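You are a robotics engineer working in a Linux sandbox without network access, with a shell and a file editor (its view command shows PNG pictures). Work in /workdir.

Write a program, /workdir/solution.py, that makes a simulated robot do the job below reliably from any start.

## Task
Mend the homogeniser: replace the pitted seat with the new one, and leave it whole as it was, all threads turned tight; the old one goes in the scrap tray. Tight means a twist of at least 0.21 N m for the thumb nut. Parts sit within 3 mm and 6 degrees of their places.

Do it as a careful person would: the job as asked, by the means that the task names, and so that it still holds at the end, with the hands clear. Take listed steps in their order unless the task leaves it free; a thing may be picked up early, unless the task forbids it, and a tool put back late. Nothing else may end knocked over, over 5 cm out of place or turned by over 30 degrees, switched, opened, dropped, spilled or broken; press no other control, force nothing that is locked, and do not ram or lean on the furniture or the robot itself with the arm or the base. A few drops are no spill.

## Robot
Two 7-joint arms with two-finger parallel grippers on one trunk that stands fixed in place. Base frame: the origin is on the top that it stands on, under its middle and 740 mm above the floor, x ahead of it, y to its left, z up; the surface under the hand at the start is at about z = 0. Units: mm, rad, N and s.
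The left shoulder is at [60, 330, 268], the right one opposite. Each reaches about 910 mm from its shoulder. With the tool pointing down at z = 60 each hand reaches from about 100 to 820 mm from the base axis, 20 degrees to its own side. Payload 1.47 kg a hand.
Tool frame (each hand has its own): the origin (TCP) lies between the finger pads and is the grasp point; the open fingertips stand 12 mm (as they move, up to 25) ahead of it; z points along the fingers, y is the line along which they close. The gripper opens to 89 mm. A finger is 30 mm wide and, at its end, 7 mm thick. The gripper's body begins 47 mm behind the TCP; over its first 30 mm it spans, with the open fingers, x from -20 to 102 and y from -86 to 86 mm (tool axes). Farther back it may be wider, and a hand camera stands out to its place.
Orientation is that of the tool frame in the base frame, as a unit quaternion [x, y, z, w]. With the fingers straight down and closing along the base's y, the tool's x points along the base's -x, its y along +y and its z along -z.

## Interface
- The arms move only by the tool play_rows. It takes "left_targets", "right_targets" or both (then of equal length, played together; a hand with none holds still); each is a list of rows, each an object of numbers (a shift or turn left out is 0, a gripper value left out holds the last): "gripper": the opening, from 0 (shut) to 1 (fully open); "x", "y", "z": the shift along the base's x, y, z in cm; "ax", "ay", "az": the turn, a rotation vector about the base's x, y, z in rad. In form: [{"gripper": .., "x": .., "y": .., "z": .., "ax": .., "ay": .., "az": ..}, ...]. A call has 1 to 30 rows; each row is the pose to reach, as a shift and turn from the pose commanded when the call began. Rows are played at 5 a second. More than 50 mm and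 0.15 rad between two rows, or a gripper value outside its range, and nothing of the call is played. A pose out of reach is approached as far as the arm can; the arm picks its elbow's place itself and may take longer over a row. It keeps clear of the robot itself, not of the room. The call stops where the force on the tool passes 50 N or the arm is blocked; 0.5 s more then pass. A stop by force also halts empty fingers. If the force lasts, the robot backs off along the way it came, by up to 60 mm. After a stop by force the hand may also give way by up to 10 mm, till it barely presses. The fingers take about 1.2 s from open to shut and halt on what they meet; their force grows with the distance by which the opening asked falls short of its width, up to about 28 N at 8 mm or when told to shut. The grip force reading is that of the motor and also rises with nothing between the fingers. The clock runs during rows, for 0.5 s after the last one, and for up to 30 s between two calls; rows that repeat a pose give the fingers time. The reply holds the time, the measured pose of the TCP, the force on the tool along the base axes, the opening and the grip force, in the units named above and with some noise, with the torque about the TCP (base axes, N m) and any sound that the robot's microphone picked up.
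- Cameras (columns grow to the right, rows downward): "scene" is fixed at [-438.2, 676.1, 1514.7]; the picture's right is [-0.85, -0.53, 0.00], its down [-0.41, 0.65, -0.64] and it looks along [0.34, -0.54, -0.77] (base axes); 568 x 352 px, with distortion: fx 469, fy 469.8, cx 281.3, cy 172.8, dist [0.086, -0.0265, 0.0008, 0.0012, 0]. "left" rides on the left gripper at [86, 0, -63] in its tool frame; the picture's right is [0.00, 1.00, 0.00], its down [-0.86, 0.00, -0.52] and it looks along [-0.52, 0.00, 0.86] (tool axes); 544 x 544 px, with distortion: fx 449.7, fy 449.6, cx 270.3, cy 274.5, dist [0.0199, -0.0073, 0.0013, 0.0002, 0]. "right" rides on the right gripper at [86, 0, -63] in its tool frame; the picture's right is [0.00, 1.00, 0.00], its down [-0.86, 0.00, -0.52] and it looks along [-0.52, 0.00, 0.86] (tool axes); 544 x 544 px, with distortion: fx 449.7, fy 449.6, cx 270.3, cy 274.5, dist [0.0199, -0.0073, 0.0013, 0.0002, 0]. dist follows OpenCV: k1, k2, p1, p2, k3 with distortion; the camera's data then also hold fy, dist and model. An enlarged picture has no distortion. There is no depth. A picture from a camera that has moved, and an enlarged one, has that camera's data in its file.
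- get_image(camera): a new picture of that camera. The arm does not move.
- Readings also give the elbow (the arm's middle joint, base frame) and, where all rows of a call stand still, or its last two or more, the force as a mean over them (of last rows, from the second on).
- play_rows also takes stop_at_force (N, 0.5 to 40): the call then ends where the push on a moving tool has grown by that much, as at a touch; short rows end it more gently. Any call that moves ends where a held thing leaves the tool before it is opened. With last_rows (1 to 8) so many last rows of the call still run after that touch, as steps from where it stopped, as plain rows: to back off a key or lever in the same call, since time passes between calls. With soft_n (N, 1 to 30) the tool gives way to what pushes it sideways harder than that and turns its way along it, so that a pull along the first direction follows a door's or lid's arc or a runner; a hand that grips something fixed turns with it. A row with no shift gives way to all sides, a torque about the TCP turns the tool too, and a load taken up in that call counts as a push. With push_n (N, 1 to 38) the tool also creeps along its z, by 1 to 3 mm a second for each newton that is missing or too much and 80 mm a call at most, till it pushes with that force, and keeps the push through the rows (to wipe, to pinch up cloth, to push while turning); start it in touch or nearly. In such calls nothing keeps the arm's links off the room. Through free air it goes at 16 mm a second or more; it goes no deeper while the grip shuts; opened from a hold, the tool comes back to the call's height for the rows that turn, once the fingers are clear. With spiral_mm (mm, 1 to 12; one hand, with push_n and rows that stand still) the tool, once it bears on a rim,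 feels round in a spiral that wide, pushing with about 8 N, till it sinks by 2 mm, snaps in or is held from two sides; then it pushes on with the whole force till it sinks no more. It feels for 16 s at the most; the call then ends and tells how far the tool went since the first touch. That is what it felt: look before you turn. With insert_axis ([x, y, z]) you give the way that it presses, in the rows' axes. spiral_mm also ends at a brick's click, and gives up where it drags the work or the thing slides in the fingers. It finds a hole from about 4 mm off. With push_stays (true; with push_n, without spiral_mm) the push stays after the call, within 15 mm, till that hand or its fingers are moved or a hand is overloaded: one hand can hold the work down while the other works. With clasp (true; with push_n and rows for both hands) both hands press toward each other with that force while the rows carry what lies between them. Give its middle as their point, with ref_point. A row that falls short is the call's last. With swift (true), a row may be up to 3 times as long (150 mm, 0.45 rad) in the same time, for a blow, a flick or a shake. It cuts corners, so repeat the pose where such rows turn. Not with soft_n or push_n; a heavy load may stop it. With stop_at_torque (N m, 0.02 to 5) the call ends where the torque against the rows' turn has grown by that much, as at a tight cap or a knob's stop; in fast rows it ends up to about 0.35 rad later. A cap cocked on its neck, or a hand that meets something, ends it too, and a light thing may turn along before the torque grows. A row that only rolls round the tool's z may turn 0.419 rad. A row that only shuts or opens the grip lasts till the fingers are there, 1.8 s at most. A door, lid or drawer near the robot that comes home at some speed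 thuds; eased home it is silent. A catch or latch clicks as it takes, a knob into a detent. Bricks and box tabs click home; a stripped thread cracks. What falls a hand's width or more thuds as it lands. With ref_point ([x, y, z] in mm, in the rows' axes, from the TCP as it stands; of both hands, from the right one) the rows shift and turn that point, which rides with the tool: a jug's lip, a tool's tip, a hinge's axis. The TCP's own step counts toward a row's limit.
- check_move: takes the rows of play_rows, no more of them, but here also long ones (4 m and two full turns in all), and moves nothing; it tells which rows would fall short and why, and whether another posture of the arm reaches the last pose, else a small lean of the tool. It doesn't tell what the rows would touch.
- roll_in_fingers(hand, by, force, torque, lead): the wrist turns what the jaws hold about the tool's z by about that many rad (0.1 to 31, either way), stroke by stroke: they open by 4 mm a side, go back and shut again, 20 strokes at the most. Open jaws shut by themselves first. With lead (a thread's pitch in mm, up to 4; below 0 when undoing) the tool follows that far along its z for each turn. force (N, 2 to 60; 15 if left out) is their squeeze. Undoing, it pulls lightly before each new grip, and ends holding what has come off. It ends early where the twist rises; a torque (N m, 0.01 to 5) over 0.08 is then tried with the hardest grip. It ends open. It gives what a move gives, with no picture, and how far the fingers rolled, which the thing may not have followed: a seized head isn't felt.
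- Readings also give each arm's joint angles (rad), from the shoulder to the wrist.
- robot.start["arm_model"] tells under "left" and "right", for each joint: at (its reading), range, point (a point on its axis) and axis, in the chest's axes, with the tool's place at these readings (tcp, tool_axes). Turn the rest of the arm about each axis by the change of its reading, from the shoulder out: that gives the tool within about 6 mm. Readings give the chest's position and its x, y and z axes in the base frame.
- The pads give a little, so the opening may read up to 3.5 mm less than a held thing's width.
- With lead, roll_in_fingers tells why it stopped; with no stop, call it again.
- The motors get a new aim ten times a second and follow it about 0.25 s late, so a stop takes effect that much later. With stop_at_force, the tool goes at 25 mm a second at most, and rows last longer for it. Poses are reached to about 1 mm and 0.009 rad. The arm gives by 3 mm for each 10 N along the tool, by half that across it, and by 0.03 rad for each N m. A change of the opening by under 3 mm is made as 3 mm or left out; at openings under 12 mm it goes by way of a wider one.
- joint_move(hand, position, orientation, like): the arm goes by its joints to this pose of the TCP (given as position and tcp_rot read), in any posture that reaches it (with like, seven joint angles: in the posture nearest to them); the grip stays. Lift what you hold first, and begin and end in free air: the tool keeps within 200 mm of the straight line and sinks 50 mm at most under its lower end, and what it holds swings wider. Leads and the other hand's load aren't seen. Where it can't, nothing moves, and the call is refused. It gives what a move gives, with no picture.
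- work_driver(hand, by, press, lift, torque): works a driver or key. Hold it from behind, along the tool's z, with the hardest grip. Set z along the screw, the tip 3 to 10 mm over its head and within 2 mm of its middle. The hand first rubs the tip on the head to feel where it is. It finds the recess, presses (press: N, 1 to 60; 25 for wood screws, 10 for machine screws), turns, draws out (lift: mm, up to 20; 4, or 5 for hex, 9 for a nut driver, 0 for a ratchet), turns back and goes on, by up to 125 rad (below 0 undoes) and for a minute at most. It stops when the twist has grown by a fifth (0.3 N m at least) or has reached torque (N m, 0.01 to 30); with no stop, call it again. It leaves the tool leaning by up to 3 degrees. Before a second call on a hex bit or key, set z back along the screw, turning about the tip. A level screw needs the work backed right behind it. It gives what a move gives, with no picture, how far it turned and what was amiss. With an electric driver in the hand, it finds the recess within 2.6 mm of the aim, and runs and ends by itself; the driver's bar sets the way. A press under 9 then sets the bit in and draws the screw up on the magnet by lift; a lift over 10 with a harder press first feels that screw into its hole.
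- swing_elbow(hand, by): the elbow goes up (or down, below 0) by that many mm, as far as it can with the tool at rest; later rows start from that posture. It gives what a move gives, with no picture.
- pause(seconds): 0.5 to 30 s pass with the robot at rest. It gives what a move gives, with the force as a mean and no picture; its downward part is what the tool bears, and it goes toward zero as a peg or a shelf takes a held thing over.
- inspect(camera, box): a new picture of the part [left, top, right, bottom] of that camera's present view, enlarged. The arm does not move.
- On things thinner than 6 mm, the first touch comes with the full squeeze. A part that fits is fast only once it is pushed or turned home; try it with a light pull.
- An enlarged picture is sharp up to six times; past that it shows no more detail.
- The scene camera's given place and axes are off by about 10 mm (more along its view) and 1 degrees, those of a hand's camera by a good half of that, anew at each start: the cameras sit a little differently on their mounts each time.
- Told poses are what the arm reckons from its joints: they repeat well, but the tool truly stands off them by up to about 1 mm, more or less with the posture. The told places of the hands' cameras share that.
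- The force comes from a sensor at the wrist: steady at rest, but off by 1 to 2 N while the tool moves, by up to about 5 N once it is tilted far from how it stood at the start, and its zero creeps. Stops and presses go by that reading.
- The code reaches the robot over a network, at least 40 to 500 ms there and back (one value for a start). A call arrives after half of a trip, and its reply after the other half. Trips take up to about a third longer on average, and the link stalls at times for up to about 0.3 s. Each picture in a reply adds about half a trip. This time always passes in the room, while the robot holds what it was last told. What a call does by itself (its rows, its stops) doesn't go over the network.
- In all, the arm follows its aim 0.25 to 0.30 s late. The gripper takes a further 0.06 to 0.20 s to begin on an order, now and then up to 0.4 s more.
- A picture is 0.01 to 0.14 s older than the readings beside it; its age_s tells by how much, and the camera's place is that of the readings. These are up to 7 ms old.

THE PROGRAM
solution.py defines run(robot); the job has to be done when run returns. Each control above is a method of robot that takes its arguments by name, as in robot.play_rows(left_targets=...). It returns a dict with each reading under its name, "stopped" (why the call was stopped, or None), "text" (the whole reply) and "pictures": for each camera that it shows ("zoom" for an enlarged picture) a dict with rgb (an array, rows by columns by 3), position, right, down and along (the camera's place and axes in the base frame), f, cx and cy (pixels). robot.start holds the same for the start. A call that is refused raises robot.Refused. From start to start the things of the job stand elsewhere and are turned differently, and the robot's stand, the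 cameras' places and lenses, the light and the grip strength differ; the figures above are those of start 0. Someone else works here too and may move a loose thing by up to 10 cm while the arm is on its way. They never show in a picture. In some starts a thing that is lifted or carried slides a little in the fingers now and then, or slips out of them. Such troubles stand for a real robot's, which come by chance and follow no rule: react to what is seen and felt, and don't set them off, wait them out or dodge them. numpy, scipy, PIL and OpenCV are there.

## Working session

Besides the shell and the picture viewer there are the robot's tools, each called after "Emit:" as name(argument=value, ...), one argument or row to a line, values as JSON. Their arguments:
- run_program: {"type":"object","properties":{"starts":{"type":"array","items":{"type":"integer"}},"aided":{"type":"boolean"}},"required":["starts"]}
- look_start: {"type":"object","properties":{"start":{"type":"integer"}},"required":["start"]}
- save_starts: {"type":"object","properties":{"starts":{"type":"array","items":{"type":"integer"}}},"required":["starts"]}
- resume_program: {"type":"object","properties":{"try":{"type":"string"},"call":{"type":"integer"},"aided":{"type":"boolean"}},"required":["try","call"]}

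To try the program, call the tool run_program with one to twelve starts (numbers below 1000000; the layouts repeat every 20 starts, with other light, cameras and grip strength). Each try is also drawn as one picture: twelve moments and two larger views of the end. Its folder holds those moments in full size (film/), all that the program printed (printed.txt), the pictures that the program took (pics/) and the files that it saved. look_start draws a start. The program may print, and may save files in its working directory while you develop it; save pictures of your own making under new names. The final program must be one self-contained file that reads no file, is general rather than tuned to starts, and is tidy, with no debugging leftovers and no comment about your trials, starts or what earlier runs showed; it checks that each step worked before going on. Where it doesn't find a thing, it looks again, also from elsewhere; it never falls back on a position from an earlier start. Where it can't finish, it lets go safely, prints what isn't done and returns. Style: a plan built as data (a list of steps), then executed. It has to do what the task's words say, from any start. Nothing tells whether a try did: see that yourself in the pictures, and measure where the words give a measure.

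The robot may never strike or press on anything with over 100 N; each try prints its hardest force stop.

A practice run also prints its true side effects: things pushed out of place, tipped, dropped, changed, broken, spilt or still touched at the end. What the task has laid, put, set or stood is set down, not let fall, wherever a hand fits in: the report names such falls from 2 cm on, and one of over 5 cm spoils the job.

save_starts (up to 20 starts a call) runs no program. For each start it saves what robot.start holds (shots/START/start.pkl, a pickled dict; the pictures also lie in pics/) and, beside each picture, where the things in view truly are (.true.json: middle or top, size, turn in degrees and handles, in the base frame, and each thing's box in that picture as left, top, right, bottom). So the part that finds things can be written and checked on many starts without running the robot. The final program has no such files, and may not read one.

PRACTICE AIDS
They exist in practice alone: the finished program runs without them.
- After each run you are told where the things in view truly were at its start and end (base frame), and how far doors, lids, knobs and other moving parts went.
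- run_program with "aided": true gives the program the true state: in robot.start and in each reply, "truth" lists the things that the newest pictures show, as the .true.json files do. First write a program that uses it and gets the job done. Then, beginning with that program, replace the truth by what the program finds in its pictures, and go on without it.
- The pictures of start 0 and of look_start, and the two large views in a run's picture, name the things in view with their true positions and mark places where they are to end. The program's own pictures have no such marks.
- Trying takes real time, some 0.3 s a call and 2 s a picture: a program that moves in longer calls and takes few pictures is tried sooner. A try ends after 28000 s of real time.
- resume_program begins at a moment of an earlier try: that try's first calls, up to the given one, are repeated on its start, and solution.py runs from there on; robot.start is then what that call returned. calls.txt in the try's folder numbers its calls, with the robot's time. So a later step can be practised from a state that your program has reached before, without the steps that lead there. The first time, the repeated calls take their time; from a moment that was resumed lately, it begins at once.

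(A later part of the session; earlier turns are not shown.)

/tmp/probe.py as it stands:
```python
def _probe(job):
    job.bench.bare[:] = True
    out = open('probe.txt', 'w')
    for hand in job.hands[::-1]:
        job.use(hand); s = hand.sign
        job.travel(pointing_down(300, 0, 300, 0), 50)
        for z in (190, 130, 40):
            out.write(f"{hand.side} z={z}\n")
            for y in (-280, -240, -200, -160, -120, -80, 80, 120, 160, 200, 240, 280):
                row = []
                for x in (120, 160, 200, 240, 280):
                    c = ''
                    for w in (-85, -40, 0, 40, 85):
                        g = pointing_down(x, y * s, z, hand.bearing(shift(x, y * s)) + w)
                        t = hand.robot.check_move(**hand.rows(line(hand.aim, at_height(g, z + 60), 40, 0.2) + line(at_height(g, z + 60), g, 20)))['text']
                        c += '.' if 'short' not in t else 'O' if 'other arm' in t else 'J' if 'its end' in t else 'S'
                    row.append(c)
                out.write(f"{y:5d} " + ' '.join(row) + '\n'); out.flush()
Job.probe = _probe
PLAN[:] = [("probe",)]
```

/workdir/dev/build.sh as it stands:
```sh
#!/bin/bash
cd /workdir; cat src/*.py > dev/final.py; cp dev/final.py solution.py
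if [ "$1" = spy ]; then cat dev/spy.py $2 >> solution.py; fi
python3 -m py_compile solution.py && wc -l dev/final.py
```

```bash
cd /workdir; cat src/6_job.py
```

```text
# ------------------------------------------------------------------------------------------------ the job

CLEARANCE = 25.0    # kept under the hand and what it holds on the way
FAR = 1.4           # the stretch beyond which a place is left to the other hand
STROKE = 170.0      # of the wrist, in turning a nut
TIGHT = 0.45        # N m, well over the 0.21 that is asked
ELBOW_ROOM = 140.0  # liked between a thing that is set aside and the robot or anything unknown
PITCHES = (-20, 55)     # between which the hand can work close to the bench

# Places of the TCP, with y to the hand's own side, from which it looks over the bench.
SURVEY = ((300, 130, 420), (330, 470, 420))
# Shifts from the block, heights, and turns of the wrist, from which a camera's mount is measured.
CALIBRATION = ((0, 0, 240, 0), (0, 0, 200, 65), (-30, 30, 260, 30), (0, 0, 200, -65), (20, -20, 180, -20),
               (30, 0, 220, 45), (30, 0, 220, -45), (20, 0, 190, 15), (0, -30, 230, -35))


class Job:
    def __init__(self, robot):
        self.scene = Scene()
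        self.bench, self.things, self.block = self.scene.bench, self.scene.things, self.scene.things["block"]
        self.hands = [Hand(robot, side) for side in ("left", "right")]
        self.hand = self.hands[0]       # the one at work; the other one rests
        self.failures = []              # poses of the tool in which it met something unforeseen

    # ---- getting about

    def use(self, hand):
        if hand is not self.hand:
            self.travel(self.hand.rest)
            self.hand = hand

    def serves(self, hand, goal):
        """Whether the hand can work at the goal, or at least no worse than the other one."""
        return hand.stretch(goal) <= max(FAR, min(other.stretch(goal) for other in self.hands))

    def handiest(self, thing, goal=None):
        """The hand that can best take the thing; it is a help if it can bring it to the goal, too."""

        def cost(hand):
            onward = 0 if goal is None else min(hand.stretch(goal), 1) if self.serves(hand, goal) else 1.6
            return self.effort(thing, hand)(self.best_grip(thing, hand)) + onward + 0.1 * (hand is not self.hand)

        return min(self.hands, key=cost)

    def way_to(self, goal, gap=None):
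        """The lowest of a few ways, round and over what stands on the bench, that the arm can follow to the goal."""
        hand, held = self.hand, self.hand.held
        start, turn, body = hand.aim, hand.turn_to(goal), hull(max(hand.gap, gap or 0))
        if held:
            load = [apply(inverse(hand.pose) @ thing.pose, thing.points[::3]) for thing in self.scene.load(held)]
            body = np.vstack([body, *load])
        ground = self.bench.heights(self.scene.besides(held), margin=12)
        step = step_between(start, turned(goal, -turn))
        share = np.linspace(0, 1, 2 + int(max(np.linalg.norm(step[:2]) / 20, abs(turn) / 8)))
        aside = np.cross(unit(step[:3] * (1, 1, 0)), (0, 0, 1)) * np.sin(np.pi * share)[:, None]
        ways = []
        for bend, turning in itertools.product((0, -70, 70, -150, 150), (share, share * 2, share * 2 - 1)):
            way = [shift(*bend * side) @ turned(stepped(start, step * part), turn * np.clip(done, 0, 1))
                   for part, side, done in zip(share, aside, turning)]
            levels = np.array([self.bench.lowest(ground, body, pose) + CLEARANCE for pose in way])
            if not held:
                levels = np.maximum(levels, [pose[2, 3] for pose in way])
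            levels = ndimage.grey_closing(ndimage.maximum_filter1d(levels, 3), 9, mode="nearest")
            cost = levels.mean() + levels.max() / 2 + abs(bend) / 5 + 50 * max(map(hand.stretch, way))
            ways.append((cost, [at_height(pose, z) for pose, z in zip(way, levels)]))
        for _, way in sorted(ways, key=lambda item: item[0]):
            way[0] = at_height(way[0], max(way[0][2, 3], start[2, 3]))
            way[-1] = at_height(way[-1], max(way[-1][2, 3], goal[2, 3]))
            poses = [pose for one, other in zip([start, *way], [*way, goal]) if np.abs(one - other).max() > 1e-6
                     for pose in line(one, other, 25 if held else 45)] or [goal]
            if hand.can_play(poses):
                return poses
        return None

    def travel(self, goal, gap=None):
        if not self.try_travel(goal, gap):
            self.hand.failures.append(goal)
            raise Trouble(f"the {self.hand.side} hand has no way to {goal[:3, 3].round()}")

    def try_travel(self, goal, gap):
        way = self.way_to(goal, gap)
        if not way and self.hand.bend < 0:
            self.hand.unflip()
            way = self.way_to(goal, gap)
        if way:
            self.hand.play(way, None if self.hand.held else gap)
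            self.hand.arrive(goal)
        return bool(way)

    def touchdown(self, tool, gap):
        """The height at which the tool, lowered in that pose, would come to the known things."""
        return self.bench.lowest(self.bench.relief(self.scene.known(), margin=12), hull(gap), tool)

    def effort(self, thing, hand):
        """A measure of how ill a pose of the tool suits the arm, and the room round the thing."""
        ground = self.bench.heights(self.scene.besides(thing.chain()[0]), margin=8)
        body = hull(thing.width + 20)

        def measure(tool):
            setbacks = sum(0.3 + (np.linalg.norm(step_between(tool, failure)[3:]) < 0.4)
                           for failure in self.failures + hand.failures if apart(tool, failure) < 25)
            return hand.strain(tool) + max(0, self.bench.lowest(ground, body, tool) - tool[2, 3]) / 40 + setbacks

        return measure

    def best_grip(self, thing, hand):
        """The pose in which to take the thing. On the block, the fingers must pass beside the studs. A round
        thing that has tipped is best taken across its lean, and so that pitching the hand will right it.
        A bar on its side is taken by its upper edge, beside what it may bear."""
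        tilt, lean, pose = tilt_of(thing.pose), lean_of(thing.pose), thing.pose
        if thing.on_its_side:
            edge = upright(*thing.centre[:2], thing.bottom + thing.width, lean)
            grips = [(edge @ pointing_down(0, along, 12, turn), 0) for along in (-33, 33) for turn in (90, 270)]
        elif thing.round and thing.astray:
            ways = [(side, pitch, 0.6 + abs(pitch) / 200) for side in range(0, 360, 15) for pitch in (0, -20, 30)]
            if thing.tipped:
                ways += [(lean, PITCHES[0], 0), (lean + 180, min(PITCHES[0] + tilt, 30), 0.1)]
            grips = [(pointing_down(*thing.centre[:2], thing.bottom + 2.5 + 15 * abs(np.sin(np.radians(pitch))),
                                    heading, pitch) @ shift(z=-fingertip(thing.width)), cost)
                     for heading, pitch, cost in ways]
        else:
            if thing.round or tilt < 3:
                pose = upright(*pose[:3, 3], yaw_of(pose))
            grips = [(pose @ pointing_down(0, 0, thing.grasp, turn), 0)
                     for turn in range(0, 360, 30 if thing.round and not thing.fitted else 180)]
        effort = self.effort(thing, hand)
        return min(grips, key=lambda grip: effort(grip[0]) + grip[1])[0]

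    # ---- finding things

    def views_from(self, stations):
        """A view from each of the stations that the arm can get to."""
        return (self.hand.look() for station in stations if self.try_travel(station, FULL_GAP))

    def look_at(self, thing):
        """A view from close over the thing, if the arm can get there; a fallen one is seen from its open side."""
        hand, root, gap, grip = self.hand, thing.chain()[0], thing.width + 18, self.best_grip(thing, self.hand)
        others, effort = self.scene.shapes_of(self.scene.besides(thing)), self.effort(thing, hand)

        def station(turn):
            tool = pointing_down(*root.centre[:2], 190, heading_of(grip) + turn)
            return at_height(tool, max(130, self.touchdown(tool, gap) + 45)) if root.base else tool

        def cost(turn):
            covered = hidden(others, apply(thing.pose, thing.core), (station(turn) @ hand.camera)[:3, 3]).mean()
            return effort(station(turn)) + 4 * covered + abs(turn) / 180

        if self.try_travel(station(min(range(-180, 180, 30), key=cost) if thing.fallen else 0), gap):
            return hand.look()
        hand.failures.append(grip)
        return None

    def visit(self, thing, goal=None):
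        """Brings a hand over the thing, and makes sure of its pose and of those of the things that bear it."""
        for attempt in range(8):
            self.use(self.handiest(thing, goal))
            view = self.look_at(thing)
            if not (view or thing.fallen):
                continue
            missing = next((link for link in thing.chain()
                            if link.fallen or view and not self.scene.confirm(view, link)), None)
            if missing is None:
                return
            before = missing.centre
            if not (view and self.scene.discover([view], missing)):
                missing.dead_ends += [before] * (attempt > 0)
                self.hunt(missing)
            elif missing.fallen and np.linalg.norm((missing.centre - before)[:2]) < 20:
                missing.fallen = not missing.parked
                if missing is thing:
                    return
        raise Trouble(f"no hand gets a close look at the {thing.name}")

    def hunt(self, thing, *views):
        """Looks for a thing that is not where it was, in the given views and then from ever farther off."""
        x, y = (thing.pose if thing.last_known is None else thing.last_known)[:2, 3]
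        stations = [(x - 40, y, 260), (x - 40, y + 130, 320), (x - 40, y - 130, 320), (x + 60, y, 320),
                    *((ahead, side * aside, z) for ahead, aside, z in SURVEY for side in (1, -1))]
        more = self.views_from(pointing_down(max(x, 190), y, z, 0, 25) for x, y, z in stations)
        if not any(self.scene.discover([view], thing) for view in itertools.chain(views, more)):
            thing.dead_ends = []
            raise Trouble(f"the {thing.name} is nowhere to be seen")

    # ---- taking and placing

    def lower(self, z, force):
        """Goes down towards the height till the hand meets that force, and returns by how much it fell short."""
        self.hand.move_to_height(z, 2.5, stop_at_force=force)
        return self.hand.pose[2, 3] - z

    def reach_for(self, thing, grip):
        """Brings the open fingers down round the thing; beside a fallen one, they may come to rest on an edge."""
        hand, gap = self.hand, thing.width + (24 if thing.fallen else 18)
        self.travel(at_height(grip, hand.aim[2, 3]), gap)
        top = max(apply(part.pose, part.points)[:, 2].max() for part in self.scene.load(thing))
        clear = max(self.touchdown(grip, gap), top + fingertip(gap)) + 12
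        hand.move_to_height(np.clip(clear, grip[2, 3], hand.aim[2, 3]))
        short = self.lower(grip[2, 3], 6)
        if short > (8 if thing.fallen else 2.5):
            self.failures.append(grip)
            raise Trouble(f"the fingers met something on their way to the {thing.name}")
        if short > 1.5:
            hand.move(shift(z=2) @ hand.aim)

    def lift(self):
        """Draws the held thing straight up till it is free of the block or the bench."""
        hand, thing = self.hand, self.hand.held
        free = STUD_TOP + 8 if apart(thing.pose, self.block.pose) < 60 else 30
        if hand.move_to_height(hand.aim[2, 3] + max(0, free - thing.bottom), 5, stop_at_force=15):
            raise Trouble(f"the {thing.name} caught on something as it was lifted")

    def lay_flat(self, bar):
        """Leans a bar that lies on its side past its balance, and lets it sink onto its foot."""
        hand, grip, half = self.hand, self.best_grip(bar, self.hand), bar.middle[2]
        angles = np.linspace(0, np.degrees(np.arctan2(2 * half, bar.width)) + 18, 12)
        edges = [upright(*bar.centre[:2], bar.bottom, lean_of(bar.pose) + side) @ shift(x=half)
                 for side in ((180, 0) if bar.reversible else (180,))]
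        ways = [[shift(z=1) @ edge @ spin("y", angle) @ inverse(edge) @ grip for angle in angles] for edge in edges]
        effort = self.effort(bar, hand)
        self.reach_for(bar, grip)
        hand.grip(0)
        hand.play(min(ways, key=lambda way: effort(way[-1])), stop_at_force=15)
        hand.grip(hand.gap + 6)
        hand.move(hand.aim @ shift(z=-40), 5)
        self.visit(bar)
        if bar.on_its_side:
            raise Trouble(f"the {bar.name} still lies on its side")

    def take(self, thing):
        """Picks up a thing that has just been found."""
        if thing.on_its_side:
            self.lay_flat(thing)
        self.reach_for(thing, self.best_grip(thing, self.hand))
        self.hand.grip(0)
        self.hand.seize(thing)
        self.lift()

    def tool_for(self, pose, turns):
        """The pose of the tool that brings the held thing to the pose; a round thing may be turned, too."""
        thing = self.hand.held
        return min((turned(pose, turn) @ inverse(thing.offset) for turn in (turns if thing.round else (0,))),
                   key=self.effort(thing, self.hand))

    def release(self):
        hand = self.hand
        thing = hand.let_go()
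        hand.grip(max(thing.width, hand.gap) + 18)
        hand.move_to_height(hand.aim[2, 3] + 40, 12)

    def lay(self, pose):
        """Sets the held thing down at the pose."""
        hand, thing = self.hand, self.hand.held
        tool = self.tool_for(pose, range(0, 360, 30))
        self.travel(shift(z=CLEARANCE + 5) @ tool)
        standing = tool @ thing.offset
        if self.scene.confirm(hand.look(), thing) and not thing.fallen:
            tool = standing @ inverse(thing.offset)
        hand.move(shift(z=12) @ tool, 8, stop_at_force=4)
        if self.lower(tool[2, 3] - 8, 3) > 8 + (12 if thing.fallen else 6):
            self.failures += [turned(tool, turn) for turn in range(0, 360, 45)]
            raise Trouble(f"something is in the way where the {thing.name} is to stand")
        self.release()
        thing.put(standing, self.scene.tray_at(standing))

    def stance(self):
        """The pose nearest to upright in which the hand can set the held thing down on the origin."""
        thing = self.hand.held
        pitch = np.clip(np.degrees(np.arctan2(thing.offset[0, 2], -thing.offset[2, 2])), *PITCHES)
        pose = pointing_down(0, 0, 0, 0, pitch) @ thing.offset
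        pose = spin("z", -yaw_of(pose)) @ shift(*-pose[:3, 3]) @ pose
        return shift(z=-apply(pose, thing.points)[:, 2].min()) @ pose

    def free_spot(self, near):
        """A pose on the open bench, close to the given one, where the held thing can stand and be taken again."""
        thing, effort, stance = self.hand.held, self.effort(self.hand.held, self.hand), self.stance()
        spots = self.bench.spots(self.scene.besides(thing), max(thing.radius + 25, 55))
        cramped = np.maximum(0, ELBOW_ROOM - self.bench.at(self.bench.room([]), spots))
        costs = np.linalg.norm(spots - near[:3, 3], axis=1) / 200 + cramped / 80
        options = [(upright(*spots[k], turn) @ stance, costs[k]) for k in np.argsort(costs)[:150]
                   for turn in (range(0, 360, 30) if thing.round else (yaw_of(thing.pose),))]
        options.sort(key=lambda option: effort(option[0] @ inverse(thing.offset)) + option[1])
        poses = [pose for pose, _ in options]
        while poses:
            if self.way_to(poses[0] @ inverse(thing.offset)):
                return poses[0]
            poses = [pose for pose in poses if apart(pose, poses[0]) > 50]
        raise Trouble(f"there is no room on the bench for the {thing.name}")

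    def park(self, thing):
        """Moves the thing till it is seen to stand upright on the bench."""
        for _ in range(6):
            self.visit(thing)
            if thing.parked:
                return
            self.take(thing)
            self.lay(self.free_spot(self.block.pose))
        raise Trouble(f"the {thing.name} cannot be stood on the bench")

    def fetch(self, thing, goal):
        """Picks up the thing, upright and with a hand that can take it to the goal; it may take several moves."""
        for moves in range(6):
            self.visit(thing, goal)
            ready = not thing.astray
            self.take(thing)
            if ready and (self.serves(self.hand, goal) or moves > 3):
                return
            self.lay(self.free_spot(shift(250)))
        raise Trouble(f"the {thing.name} cannot be got hold of in the right way")

    def slide_home(self):
        """Lines the held part up over its place, by eye, and lowers it as far as it goes by itself."""
        hand, thing = self.hand, self.hand.held
        rest = THREAD_START if "nut" in thing.name else thing.place[2, 3]
        turns = range(0, 360, 30 if "nut" in thing.name else 180)
        about = yaw_of(inverse(thing.place) @ self.tool_for(thing.place, turns) @ thing.offset)

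        def over():
            return at_height(thing.place, STUD_TOP + 7) @ spin("z", about) @ inverse(thing.offset)

        def sink(force):
            self.lower(hand.pose[2, 3] - (thing.pose[2, 3] - rest) - 8, force)

        for _ in range(4):
            self.travel(over())
            view = hand.look()
            if not self.scene.confirm(view, self.block):
                self.hunt(self.block, view)
                continue
            if not self.scene.confirm(view, thing):
                raise Trouble(f"the {thing.name} cannot be seen in the fingers")
            hand.move(over(), 4)
            for way_down in (lambda: sink(6), lambda: sink(8), hand.feel) * 2:
                way_down()
                if thing.pose[2, 3] < rest + 2.5:
                    break
            if rest - 6.5 < thing.pose[2, 3] < rest + 2.5:
                thing.fallen, thing.screwed = False, 0.0
                return
            hand.move_to_height(over()[2, 3], 10)
        raise Trouble(f"the {thing.name} does not slide home")

    # ---- turning nuts

    def meet(self, nut):
        """Brings the open fingers round a nut that has just been found; returns the middle of the wrist's strokes."""
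        hand, effort = self.hand, self.effort(nut, self.hand)
        x, y, z = nut.pose[:3, 3]
        ahead = pointing_down(x, y, z + nut.grasp, hand.bearing(nut.pose))
        middle = min((turned(ahead, turn) for turn in range(-60, 61, 15)),
                     key=lambda pose: sum(effort(turned(pose, STROKE * part)) for part in np.linspace(-0.5, 0.5, 7)))
        self.reach_for(nut, middle)
        return heading_of(middle)

    def regrip(self, nut, heading):
        hand = self.hand
        if hand.gap < nut.width + 6:
            hand.grip(nut.width + 12)
        hand.play(line(hand.aim, turned(hand.aim, wrap(heading - heading_of(hand.aim))), 10, 0.4))
        hand.grip(0)
        if abs(hand.gap - nut.width) > 4:
            raise Trouble(f"the fingers missed the {nut.name}")

    def wind(self, nut, middle, rise):
        """Turns a nut, stroke by stroke, so that it rises or sinks by so much; tells whether it met a stop."""
        hand, degrees = self.hand, 360 * rise / PITCH
        strokes = int(np.ceil(abs(degrees) / STROKE))
        for _ in range(strokes):
            self.regrip(nut, middle - degrees / strokes / 2)
            before = heading_of(hand.pose)
            stopped = hand.turn(degrees / strokes, **({"stop_at_torque": 0.15} if rise < 0 else {}))
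            nut.screwed += wrap(before - heading_of(hand.pose)) * PITCH / 360
            if stopped:
                return True
        return False

    def comes_off(self):
        """Tries by a light pull whether the nut in the fingers has left its thread."""
        hand, start = self.hand, self.hand.aim
        if hand.move(shift(z=5) @ start, 1, stop_at_force=4):
            hand.move(start)
            return False
        return True

    # ---- the steps of the plan

    def survey(self):
        """Looks over the bench with both hands, and finds the block and the trays."""
        views = []
        for hand in self.hands[::-1]:
            self.use(hand)
            views += self.views_from(pointing_down(ahead, aside * hand.sign, z, 0, 25) for ahead, aside, z in SURVEY)
        for thing in (self.block, *self.scene.trays):
            if not self.scene.discover(views, thing):
                raise Trouble(f"the {thing.name} is nowhere to be seen")
        self.bench.learn(views, self.scene.known())

    def calibrate(self, side):
        """Measures how a hand's camera sits on its mount, from views of the block from several sides."""
        self.use(next(hand for hand in self.hands if hand.side == side))
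        hand, block, sightings = self.hand, self.block, []
        for view in self.views_from(pointing_down(*block.pose[:2, 3] + (x, y), z, hand.bearing(block.pose) + turn)
                                    for x, y, z, turn in CALIBRATION):
            pose, score = self.scene.recognise(view, block, [(block.pose, grid(20, 2.5, (-9, 0, 9)))],
                                               (8, 8, 8, 2, 2, 3), 2, with_load=True)
            if score > SURE:
                sightings.append((view.pose, pose))
            elif not sightings:
                self.hunt(block, view)
            if len(sightings) == 5:
                break
        if len(sightings) < 4:
            raise Trouble("the block cannot be made out from all sides")
        change, pose = hand_eye(sightings, block.points[::8], block.pose)
        hand.camera = hand.camera @ change
        block.put(pose)

    def unscrew(self, name):
        nut = self.things[name]
        self.visit(nut)
        if nut.fitted:
            middle = self.meet(nut)
            self.wind(nut, middle, max(0.1, THREAD_START + 0.7 - nut.pose[2, 3]))
            for _ in range(8):
                if self.comes_off():
                    break
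                self.wind(nut, middle, 0.4 * PITCH)
            else:
                raise Trouble(f"the {name} does not come off")
            nut.put(at_height(nut.pose, self.hand.pose[2, 3] - nut.grasp), self.block)
            self.hand.seize(nut)
            self.lift()
            self.lay(self.free_spot(self.block.pose))
        self.park(nut)

    def take_off(self, name):
        """Stands a part on the bench, and then any part that it has shed on the way."""
        self.park(self.things[name])
        for rider in self.scene.riders(self.things[name]):
            self.visit(rider)
            if not rider.fitted:
                self.park(rider)

    def scrap(self, name):
        thing, tray = self.things[name], self.things["scrap tray"]
        self.visit(tray)
        self.fetch(thing, tray.pose)
        self.lay(tray.pose @ shift(z=TRAY_FLOOR))
        self.visit(thing)
        if thing.on is not tray:
            raise Trouble(f"the {name} is not in the {tray.name}")

    def fit(self, name):
        thing = self.things[name]

        def sits():
            return not thing.fallen and (thing.fitted if "nut" in name else thing.is_home())

        riders = self.scene.riders(thing)
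        if riders and any(part.fallen for part in (thing, *riders)):
            self.take_off(name)
        if thing.fitted:
            self.visit(thing)
        if not sits():
            self.fetch(thing, thing.place)
            self.slide_home()
            self.release()
            self.visit(thing)
        if not sits():
            raise Trouble(f"the {name} does not sit right")

    def run_down(self, name):
        """Screws a nut down to its own height and no farther, so that the yoke stays level on the spring.
        The count of its turns is finer than the eye, which only checks that the nut has followed."""
        nut, stops = self.things[name], 0
        length = THREAD_START - nut.home[2, 3]
        for _ in range(6):
            self.fit(name)
            if length - nut.screwed < 0.2 or stops > 1:
                if nut.pose[2, 3] < nut.place[2, 3] + 2:
                    return
                nut.screwed = THREAD_START - nut.pose[2, 3]
            stops += self.wind(nut, self.meet(nut), nut.screwed - length)
            self.hand.grip(nut.width + 18)
        raise Trouble(f"the {name} does not run down its thread")

    def tighten(self, *names):
        """Turns the nuts by turns, since they bear on each other through the yoke, till all take the full twist."""
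        twists, took = [TIGHT / 2] + [TIGHT] * 15, []
        for name, twist in zip(itertools.cycle(names), twists):
            nut = self.things[name]
            self.visit(nut)
            self.meet(nut)
            took.append(self.hand.roll(60, twist) and twist == TIGHT)
            self.hand.grip(nut.width + 18)
            if all(took[-len(names):]):
                return
        raise Trouble("the nuts do not get tight")

    def inspect(self, *names):
        for name in names:
            thing = self.things[name]
            self.visit(thing)
            if not thing.is_home():
                raise Trouble(f"the {name} does not sit right")

    # ---- after a trouble, and at the end

    def free_hand(self):
        """Sets down what the hand holds, opens it and draws it up the way it came."""
        hand, thing = self.hand, self.hand.held
        if thing and apart(thing.pose, thing.place) < 5 and thing.pose[2, 3] < STUD_TOP:
            self.lower(hand.aim[2, 3] - (thing.pose[2, 3] - thing.place[2, 3]), 5)
            self.release()
        elif thing:
            self.lay(self.free_spot(thing.pose))
        else:
            hand.grip(min(max(hand.gap + 12, 40), FULL_GAP))
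            if apart(hand.aim, hand.arrival) < 5:
                hand.move(at_height(hand.arrival, hand.aim[2, 3]))
        hand.move_to_height(max(hand.aim[2, 3], 190), 12)

    def set_down(self):
        """The last resort: lowers what the hand holds onto whatever is under it."""
        if self.hand.held:
            self.lower(self.hand.held.grasp - 5, 4)
            self.release()

    def stand_clear(self):
        self.travel(self.hand.rest)
```

```bash
cd /workdir; cat dev/resume.py | head -60; grep "state at" runs/048_start4/log.txt | head -40; ls runs | tail -15
```

```text
# resume.py RUN CALL : builds solution.py that goes on from that state
import sys,pickle,zlib,base64,os
os.system('/workdir/dev/build.sh spy '+' '.join(sys.argv[3:]))
n=int(sys.argv[2]); step,st=pickle.load(open(f'/workdir/runs/{sys.argv[1]}/states.pkl','rb'))[n]
open('/workdir/solution.py','a').write(f"\n_RESUME = {base64.b64encode(zlib.compress(pickle.dumps((n,step,st))))!r}\n"); print(step)
   0.0    state at call 0
  44.3    state at call 18
 111.8    state at call 34
 158.2    state at call 52
 326.7    state at call 131
 476.9    state at call 202
 517.0    state at call 223
 566.6    state at call 250
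 595.2    state at call 265
 639.2    state at call 287
 686.2    state at call 307
 910.4    state at call 434
1037.2    state at call 464
1220.9    state at call 539
1220.9    state at call 539
1782.8    state at call 643
1782.8    state at call 643
1916.8    state at call 701
1916.8    state at call 701
2353.0    state at call 814
2353.0    state at call 814
2618.9    state at call 879
2618.9    state at call 879
3092.7    state at call 1006
3092.7    state at call 1006
3407.4    state at call 1108
3407.4    state at call 1108
3608.6    state at call 1167
3608.6    state at call 1167
045_start97
045_start98
045_start99
046_start94
047_start94
048_start1
048_start16
048_start18
048_start19
048_start2
048_start3
048_start4
048_start6
048_start7
048_start8
```

```bash
cd /workdir; cat dev/probe.py; grep -n "state at call 287" -A45 runs/048_start4/log.txt | cut -c1-170; cat runs/048_start4/printed.txt | head -20
```

```text
def _tn(nut):
    return min(_S['truth'].get('thumb nut', []), key=lambda t: np.linalg.norm(nut.centre - t['centre']))
def _spin(job, name, degrees, step, stop=9):
    """turns by degrees (>0 undoes) in steps, printing torque/true yaw"""
    nut = job.things[name]; job.visit(nut); hand = job.hand; middle = job.meet(nut); out = []; sign = np.sign(degrees); left = abs(degrees)
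    while left > 0:
        job.regrip(nut, middle - sign * 80); gone = 0; out.append('|')
        while left > 0 and gone + step <= 160:
            hand.turn(sign * step); gone += step; left -= step
            out.append(f"{_tn(nut)['yaw']:.0f}:{-sign * hand.twist * 100:.0f}")
            if -sign * hand.twist > stop: left = 0
    y = _S['truth']['yoke'][0]
    print(name, degrees, ' '.join(out), 'z', _tn(nut)['centre'][2], _tn(nut)['foot_top_z'], 'yoke', y['tilt'], y['foot_top_z']); hand.grip(nut.width + 18)
Job.spin = _spin
def _plan(*steps):
    PLAN[3:] = [('do', str(k)) for k in range(len(steps))]
    Job.do = lambda job, k: getattr(job, steps[int(k)][0])(*steps[int(k)][1:])
def _down(job, name):
    nut = job.things[name]; job.visit(nut); hand = job.hand; middle = job.meet(nut); out = []; total = 0; last = _tn(nut)['yaw']; key = None
    for stroke in range(15):
        job.regrip(nut, middle + 80); step = 80 if stroke < 12 else 10
        for _ in range(160 // step):
            hand.turn(-step); t = _tn(nut); total += wrap(last - t['yaw']); last = t['yaw']; k = (t['centre'][2] + t['foot_top_z'][0] + 8.5) / 2
            if (k != key and (total < 100 or total > 2000)) or hand.twist > 0.07: out.append(f"{total:.0f}:{k:.2f}:{hand.twist * 100:.0f}")
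            key = k
            if hand.twist > 0.27: break
        if hand.twist > 0.27: break
    y = _S['truth']['yoke'][0]
    print(name, ' '.join(out), 'end', total, 'yaw', last, 'yoke', y['tilt']); hand.grip(nut.width + 18)
Job.down = _down

def _pressed(job, name, force):
    thing = job.things[name]; job.fetch(thing, thing.place); job.slide_home(); hand = job.hand; z0 = hand.pose[2, 3]
    hand.move_to_height(hand.aim[2, 3] - 14, 1, stop_at_force=force); z1 = hand.pose[2, 3]
    print('pressed', name, round(z0, 1), round(z1, 1), _S['truth'][_NAMES.get(name, name)][0]['foot_top_z'])
    job.release(); job.visit(thing)
Job.pressed = _pressed
def _far(job, name, strokes):
    nut = job.things[name]; job.visit(nut); hand = job.hand; middle = job.meet(nut); out = []; total = 0; last = _tn(nut)['yaw']
    for stroke in range(strokes):
        job.regrip(nut, middle + 80); step = 80 if stroke < 12 else 20
        for _ in range(160 // step):
            hand.turn(-step); nut.put(at_height(nut.pose, hand.pose[2, 3] - nut.grasp), job.block); t = _tn(nut); total += wrap(last - t['yaw']); last = t['yaw']; k = (t['centre'][2] + t['foot_top_z'][0] + 8.5) / 2
            if hand.twist > 0.09: out.append(f"{total:.0f}:{k:.2f}:{hand.twist * 100:.0f}")
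            if hand.twist > 0.27: break
        if hand.twist > 0.27: break
    print(name, ' '.join(out[-12:]), 'end', total, k, 'yaw', last); hand.grip(nut.width + 18)
Job.far = _far
def _touch(job, gap, z, force, turn=0):
    job.visit(job.things['yoke']); hand = job.hand; b = job.block.pose
    tool = min((pointing_down(*b[:2, 3], z + fingertip(gap), yaw_of(b) + turn + t) for t in (0, 180)), key=hand.strain)
    job.travel(shift(z=45) @ tool, gap); hand.grip(gap); hand.move(shift(z=6) @ tool, 10); job.lower(tool[2, 3] - 4, 3); out = []
    for _ in range(30):
        r = hand.robot.play_rows(**hand.rows([shift(z=-0.5) @ hand.aim] * 3)); hand.aim = shift(z=-0.5) @ hand.aim; hand.note(r); f = r[hand.side + '_contact_force'][2]
        out.append(f"{hand.pose[2, 3]:.1f}:{f:.0f}")
        if abs(f) > force: break
    print('touch', hand.side, ' '.join(out[:5]), '..', out[-1]); hand.move_to_height(tool[2, 3] + 45, 10)
Job.touch = _touch
_TOT = {}
def _to(job, name, goal, step, stop=0.5, show=True):
    """turns till the true count reaches goal"""
    nut = job.things[name]; job.visit(nut); hand = job.hand; middle = job.meet(nut); out = []; total = _TOT.get(name, 0); last = _tn(nut)['yaw']; sign = np.sign(goal - total); idle = 0
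    def left(): return sign * (goal - total) > 1.5 and idle < 12 and abs(hand.twist) < stop
    while left():
        job.regrip(nut, middle + sign * 80); gone = 0
        while left() and gone + step <= 160:
            d = min(step, abs(goal - total)); hand.turn(-sign * d); gone += d; t = _tn(nut); m = wrap(last - t['yaw']); total += m; last = t['yaw']; idle = idle + 1 if abs(m) < 0.3 * d else 0
            out.append(f"{total:.0f}:{sign * hand.twist * 100:.0f}")
    _TOT[name] = total
    if show: print(name[0], ' '.join(out), 'yoke', _S['truth']['yoke'][0]['tilt'])
    hand.grip(nut.width + 18)
Job.to = _to
def _roll(job, name, by, **kw):
    nut = job.things[name]; job.visit(nut); hand = job.hand; job.meet(nut); last = _tn(nut)['yaw']
    r = hand.robot.roll_in_fingers(hand=hand.side, by=by, **kw); hand.note(r); hand.aim = hand.pose; t = _tn(nut); _TOT[name] = _TOT.get(name, 0) + wrap(last - t['yaw'])
    print('roll', name[0], by, kw, 'went', wrap(last - t['yaw']), _TOT[name], r['stopped'], [l for l in r['text'].split('\n') if l.strip() and not l.startswith(('time', 'left_', 'right_', 'chest', 'head', 'left joints', 'right joints', 'stopped', 'stops so'))])
    hand.grip(nut.width + 18)
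Job.roll = lambda job, name, by, kw: _roll(job, name, by, **kw)
def _drop(job, name, p0, p1, z, roll=0):
    thing = job.things[name]; job.park(thing); hand = job.hand; effort = job.effort(thing, hand)
    grip = job.best_grip(thing, hand) if not p0 else min((pointing_down(*thing.centre[:2], 2.5 + 15 * abs(np.sin(np.radians(p0))), h, p0) @ shift(z=-fingertip(thing.width)) for h in range(0, 360, 30)), key=effort)
    job.reach_for(thing, grip); hand.grip(0); hand.seize(thing); job.lift(); spot = job.free_spot(shift(330, 150 * hand.sign))[:2, 3]
    for pose in sorted((pointing_down(*spot, z, h, p1) @ spin('x', roll) for h in range(0, 360, 30)), key=effort):
        if job.try_travel(pose, None): break
    hand.let_go(fallen=True); hand.grip(70); hand.move_to_height(190); job.look_at(thing)
    _S['t0'] = _S['t']; print('dropped', name, [(t['tilt'], t['centre'][2]) for t in _S['truth'][_NAMES.get(name, name)]])
def _mend(job, name):
    job.park(job.things[name]); print('parked', name, [t['tilt'] for t in _S['truth'][_NAMES.get(name, name)]], round(_S['t'] - _S['t0']))
Job.drop, Job.mend = _drop, _mend
319: 639.2    state at call 287
320- 639.2 STEP fit new seat cpu 81
321- 644.9   #289 r play13 [329.6,-619.9,400.1] h0 F[0.8,-0.7,0.2] Tz0.01 g41.6 J[2,-20,-39,103,-12,92,-36]  
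322- 649.2   #291 l play14 [344.3,392.7,189.8] h-1 F[-0.3,-0.2,-0.7] Tz-0.01 g42.3 J[-12,-34,-1,154,0,60,-13]  
323- 649.2   look 34
324- 649.2     see spares tray 0.76 (355.0,380.4,0.0 y-91.2 t0.0) err [-1.   1.4 -0.5] true yaw -91.0 tilt 0 
325- 649.2     see new seat 0.73 (347.1,378.0,4.0 y-91.2 t0.0) err [-0.9 -1.  -0. ] true yaw -91.0 tilt 0 
326- 652.1   #294 l play1 [347.0,378.2,189.6] h-1 F[-0.1,-0.2,-0.2] Tz0.0 g42.3 J[-10,-34,1,154,1,60,-11]  
327- 654.4   #295 l play6 [346.6,377.9,56.0] h-1 F[-0.4,-0.3,-0.2] Tz-0.01 g42.3 J[-10,-14,1,165,1,29,-11]  
328- 656.9   #296 l play8 [346.8,377.9,36.2] h-1 F[-0.3,-0.1,-0.1] Tz0.0 g42.3 J[-10,-9,1,165,1,24,-11]  
329- 658.7   #297 l play1 [346.8,377.9,36.3] h-1 F[-0.5,-0.1,0.0] Tz0.0 g23.9 J[-10,-9,1,165,1,24,-11]  
330- 660.9   #298 l play6 [347.0,378.0,62.0] h-1 F[-0.2,-0.4,-1.2] Tz0.0 g23.9 J[-10,-15,0,164,1,31,-11]  
331- 668.5   #300 l play30 [299.0,-114.8,178.2] h-44 F[0.0,-0.4,-0.8] Tz-0.01 g23.9 J[21,13,43,114,-10,58,25]  
332- 670.4   #301 l play5 [325.2,-195.1,160.0] h-60 F[-0.3,-0.2,-0.8] Tz-0.01 g23.9 J[29,33,43,92,-24,64,18]  
333- 670.4   look 35
334- 670.4     see block 0.89 (325.2,-196.0,0.0 y-58.8 t0.0) err [-0.8 -1.  -0.5] true yaw -59.0 tilt 0 
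335- 670.4     see new seat 0.90 (325.4,-196.1,126.8 y-59.8 t0.8) err [-1.5 -0.1 -1.2] true yaw -149.0 tilt 0 HELD
336- 673.2   #303 l play1 [325.1,-195.1,161.1] h-59 F[-0.2,-0.4,-0.8] Tz0.0 g23.9 J[29,32,43,93,-24,63,19]  
337- 680.1   #304 l play30 [324.9,-194.8,86.5] h-59 F[-0.2,-0.2,-0.2] Tz0.0 g0.0 J[31,38,39,97,-28,54,22] stopped in row 30 (left hand): the held thing left the tool; the
338- 680.1 PRINT fit new seat: the new seat slipped out of the fingers
339- 680.1 STEP free_hand cpu 82
340- 682.1   #305 l play1 [324.8,-194.7,86.5] h-59 F[-0.3,-0.3,-0.2] Tz0.0 g40.0 J[31,38,39,98,-28,54,22]  
341- 683.4   #306 l play1 [325.5,-193.9,86.0] h-59 F[-0.5,-0.4,-0.1] Tz0.0 g40.0 J[31,38,39,97,-28,55,21]  
342- 686.2   #307 l play9 [326.1,-194.2,189.2] h-59 F[0.0,-0.2,-0.7] Tz0.0 g40.0 J[30,30,42,91,-21,67,17]  
343- 686.2    state at call 307
344- 686.2 STEP fit new seat cpu 82
345- 693.8   #309 l play30 [328.3,381.4,343.1] h-17 F[-0.4,-0.7,-0.6] Tz0.0 g40.0 J[-8,-40,-2,132,-1,88,-27]  
346- 697.2   #310 l play12 [330.1,620.8,399.7] h0 F[0.1,-0.8,-0.7] Tz-0.01 g40.0 J[-18,-16,-24,103,-6,91,-41]  
347- 703.6   #312 r play24 [325.1,-195.7,189.6] h-28 F[0.6,-1.2,-0.1] Tz0.01 g41.6 J[9,-34,17,153,11,60,46]  
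348- 703.6   look 36
349- 703.6     see block 0.78 (325.8,-195.0,0.0 y-59.7 t0.0) err [-0.2  0.  -0.5] true yaw -59.0 tilt 0 
350- 703.6     see new seat 0.20 (102.5,-277.5,-0.0 y-59.7 t0.0) err [-223.5  -82.5  -27. ] true yaw 100.0 tilt 90 
351- 703.6     see new seat 0.54 (201.5,-34.1,12.0 y44.1 t90.0) err [-117.9  167.   -24. ] true yaw 100.0 tilt 90 
352- 703.6     see new seat 0.51 (336.6,-194.9,41.6 y-167.1 t87.2) err [ 1.8 -1.5  6. ] true yaw 100.0 tilt 90 
353- 703.6     see new seat 0.31 (325.7,-195.3,22.7 y-59.7 t0.0) err [-0.3 -0.3 -4.3] true yaw 100.0 tilt 90 
354- 723.8   #315 r play23 [207.6,-27.5,130.2] h43 F[0.6,-1.1,-0.5] Tz0.01 g41.6 J[36,-20,29,152,13,46,11]  
355- 723.8   look 37
356- 723.8     see new seat 0.13 (241.9,-142.6,0.0 y44.1 t0.0) err [-84.1  52.4 -27. ] true yaw 100.0 tilt 90 
357- 723.8     see new seat 0.17 (56.4,-45.3,12.0 y-34.8 t90.0) err [-262.3  144.4  -24. ] true yaw 100.0 tilt 90 
358- 723.8     see new seat 0.39 (255.0,-141.7,19.4 y-155.1 t58.0) err [-77.4  49.2 -11.9] true yaw 100.0 tilt 90 
359- 723.8     see new seat 0.00   
360- 738.5   #318 r play15 [190.1,-27.4,260.1] h0 F[0.1,-1.0,-0.2] Tz0.07 g88.8 J[28,-50,44,147,11,62,59]  
361- 738.5   look 38
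362- 738.5     see new seat 0.31 (-0.3,36.8,-0.0 y44.1 t0.0) err [-326.3  231.8  -27. ] true yaw 100.0 tilt 90 
363- 738.5     see new seat 0.76 (-3.1,-4.3,12.0 y-97.8 t90.0) err [-329.5  181.7  -24. ] true yaw 100.0 tilt 90 
364- 738.5     see new seat 0.25 (325.8,-195.2,17.5 y-59.7 t0.0) err [-0.2 -0.2 -9.5] true yaw 100.0 tilt 90 
590 scrap pitted seat: the pitted seat slipped out of the fingers
680 fit new seat: the new seat slipped out of the fingers
895 fit new seat: no hand gets a close look at the new seat
1032 fit new seat: the fingers met something on their way to the new seat
1221 tossed 0 [-17.  18.] [('guide', 180, [436, -105, 14]), ('plunger', 102, [376, -58, 11]), ('spring', 0, [325, -71, 12])]
1767 fit guide: no hand gets a close look at the plunger
1901 fit guide: the plunger is nowhere to be seen
2346 fit guide: the fingers missed the plunger
2602 fit guide: the plunger is nowhere to be seen
3077 fit guide: the plunger is nowhere to be seen
3392 fit guide: the plunger is nowhere to be seen
3593 fit guide: the plunger is nowhere to be seen
3951 fit guide: the plunger is nowhere to be seen
3970 Not done: fit guide; fit plunger; fit spring
```

```bash
cd /workdir; python3 dev/resume.py 048_start4 287; echo "_EXTRA = ([], 1)" >> solution.py; grep -n "_EXTRA" dev/spy.py
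```

```text
1560 dev/final.py
('fit', 'new seat')
66:_RESUME = _EXTRA = None
83:        if _EXTRA: PLAN[:] = list(_EXTRA[0]) + PLAN[:_EXTRA[1]]
```

Emit:
resume_program(
  try="048_start4",
  call=287,
)

```text
start 4: the program ran to its end; ended at 773 s after 50 calls; force stops 0; side effects: none; picture: runs/049_start4/film.png
truly, at the start (base frame, mm): homogeniser block middle [326.0, -195.0, 61.0], turned -59.0 degrees; valve guide middle [326.0, -195.0, 44.0], turned -59.0 degrees; valve plunger middle [326.0, -195.0, 77.0], turned -59.0 degrees; valve spring middle [326.0, -195.0, 82.0], turned -59.0 degrees; yoke middle [326.0, -195.0, 100.0], turned -59.0 degrees; thumb nut middle [305.0, -161.0, 114.0], turned -59.0 degrees; thumb nut middle [347.0, -230.0, 114.0], turned -59.0 degrees; scrap top [376.0, -442.0, 4.0], turned -55.0 degrees; leaflet middle [552.0, 26.0, 133.0], turned -86.0 degrees; scrap tray middle [376.0, -442.0, 9.0], turned -55.0 degrees; wipes pack middle [635.0, -520.0, 38.0], turned -90.0 degrees
truly, at the end (base frame, mm): homogeniser block middle [326.0, -195.0, 61.0], turned -59.0 degrees; new seat middle [325.0, -196.0, 33.0], turned -138.0 degrees; valve guide middle [240.0, -522.0, 14.0], turned -58.0 degrees; valve plunger middle [240.0, -521.0, 43.0], turned -58.0 degrees; valve spring middle [240.0, -521.0, 48.0], turned -58.0 degrees; yoke middle [461.0, -321.0, 6.0], turned -59.0 degrees; thumb nut middle [301.0, -19.0, 9.0], turned -92.0 degrees; pitted seat middle [376.0, -441.0, 13.0], turned 1.0 degrees; scrap top [376.0, -442.0, 4.0], turned -55.0 degrees; scrap tray middle [376.0, -442.0, 9.0], turned -55.0 degrees
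679 fit new seat: the new seat slipped out of the fingers
773 The homogeniser is mended.
```

```bash
cd /workdir; dev/build.sh; cp -r src dev/src_050; cmp solution.py dev/final.py; python3 -m py_compile solution.py; python3 -m pyflakes solution.py 2>&1 | head; grep -n "open(\|import \|truth\|pickle" solution.py
```

```text
1560 dev/final.py
python3.13: No module named pyflakes
7:import copy
8:import itertools
10:import cv2
11:import numpy as np
12:from scipy import ndimage, optimize
13:from scipy.spatial.transform import Rotation
```

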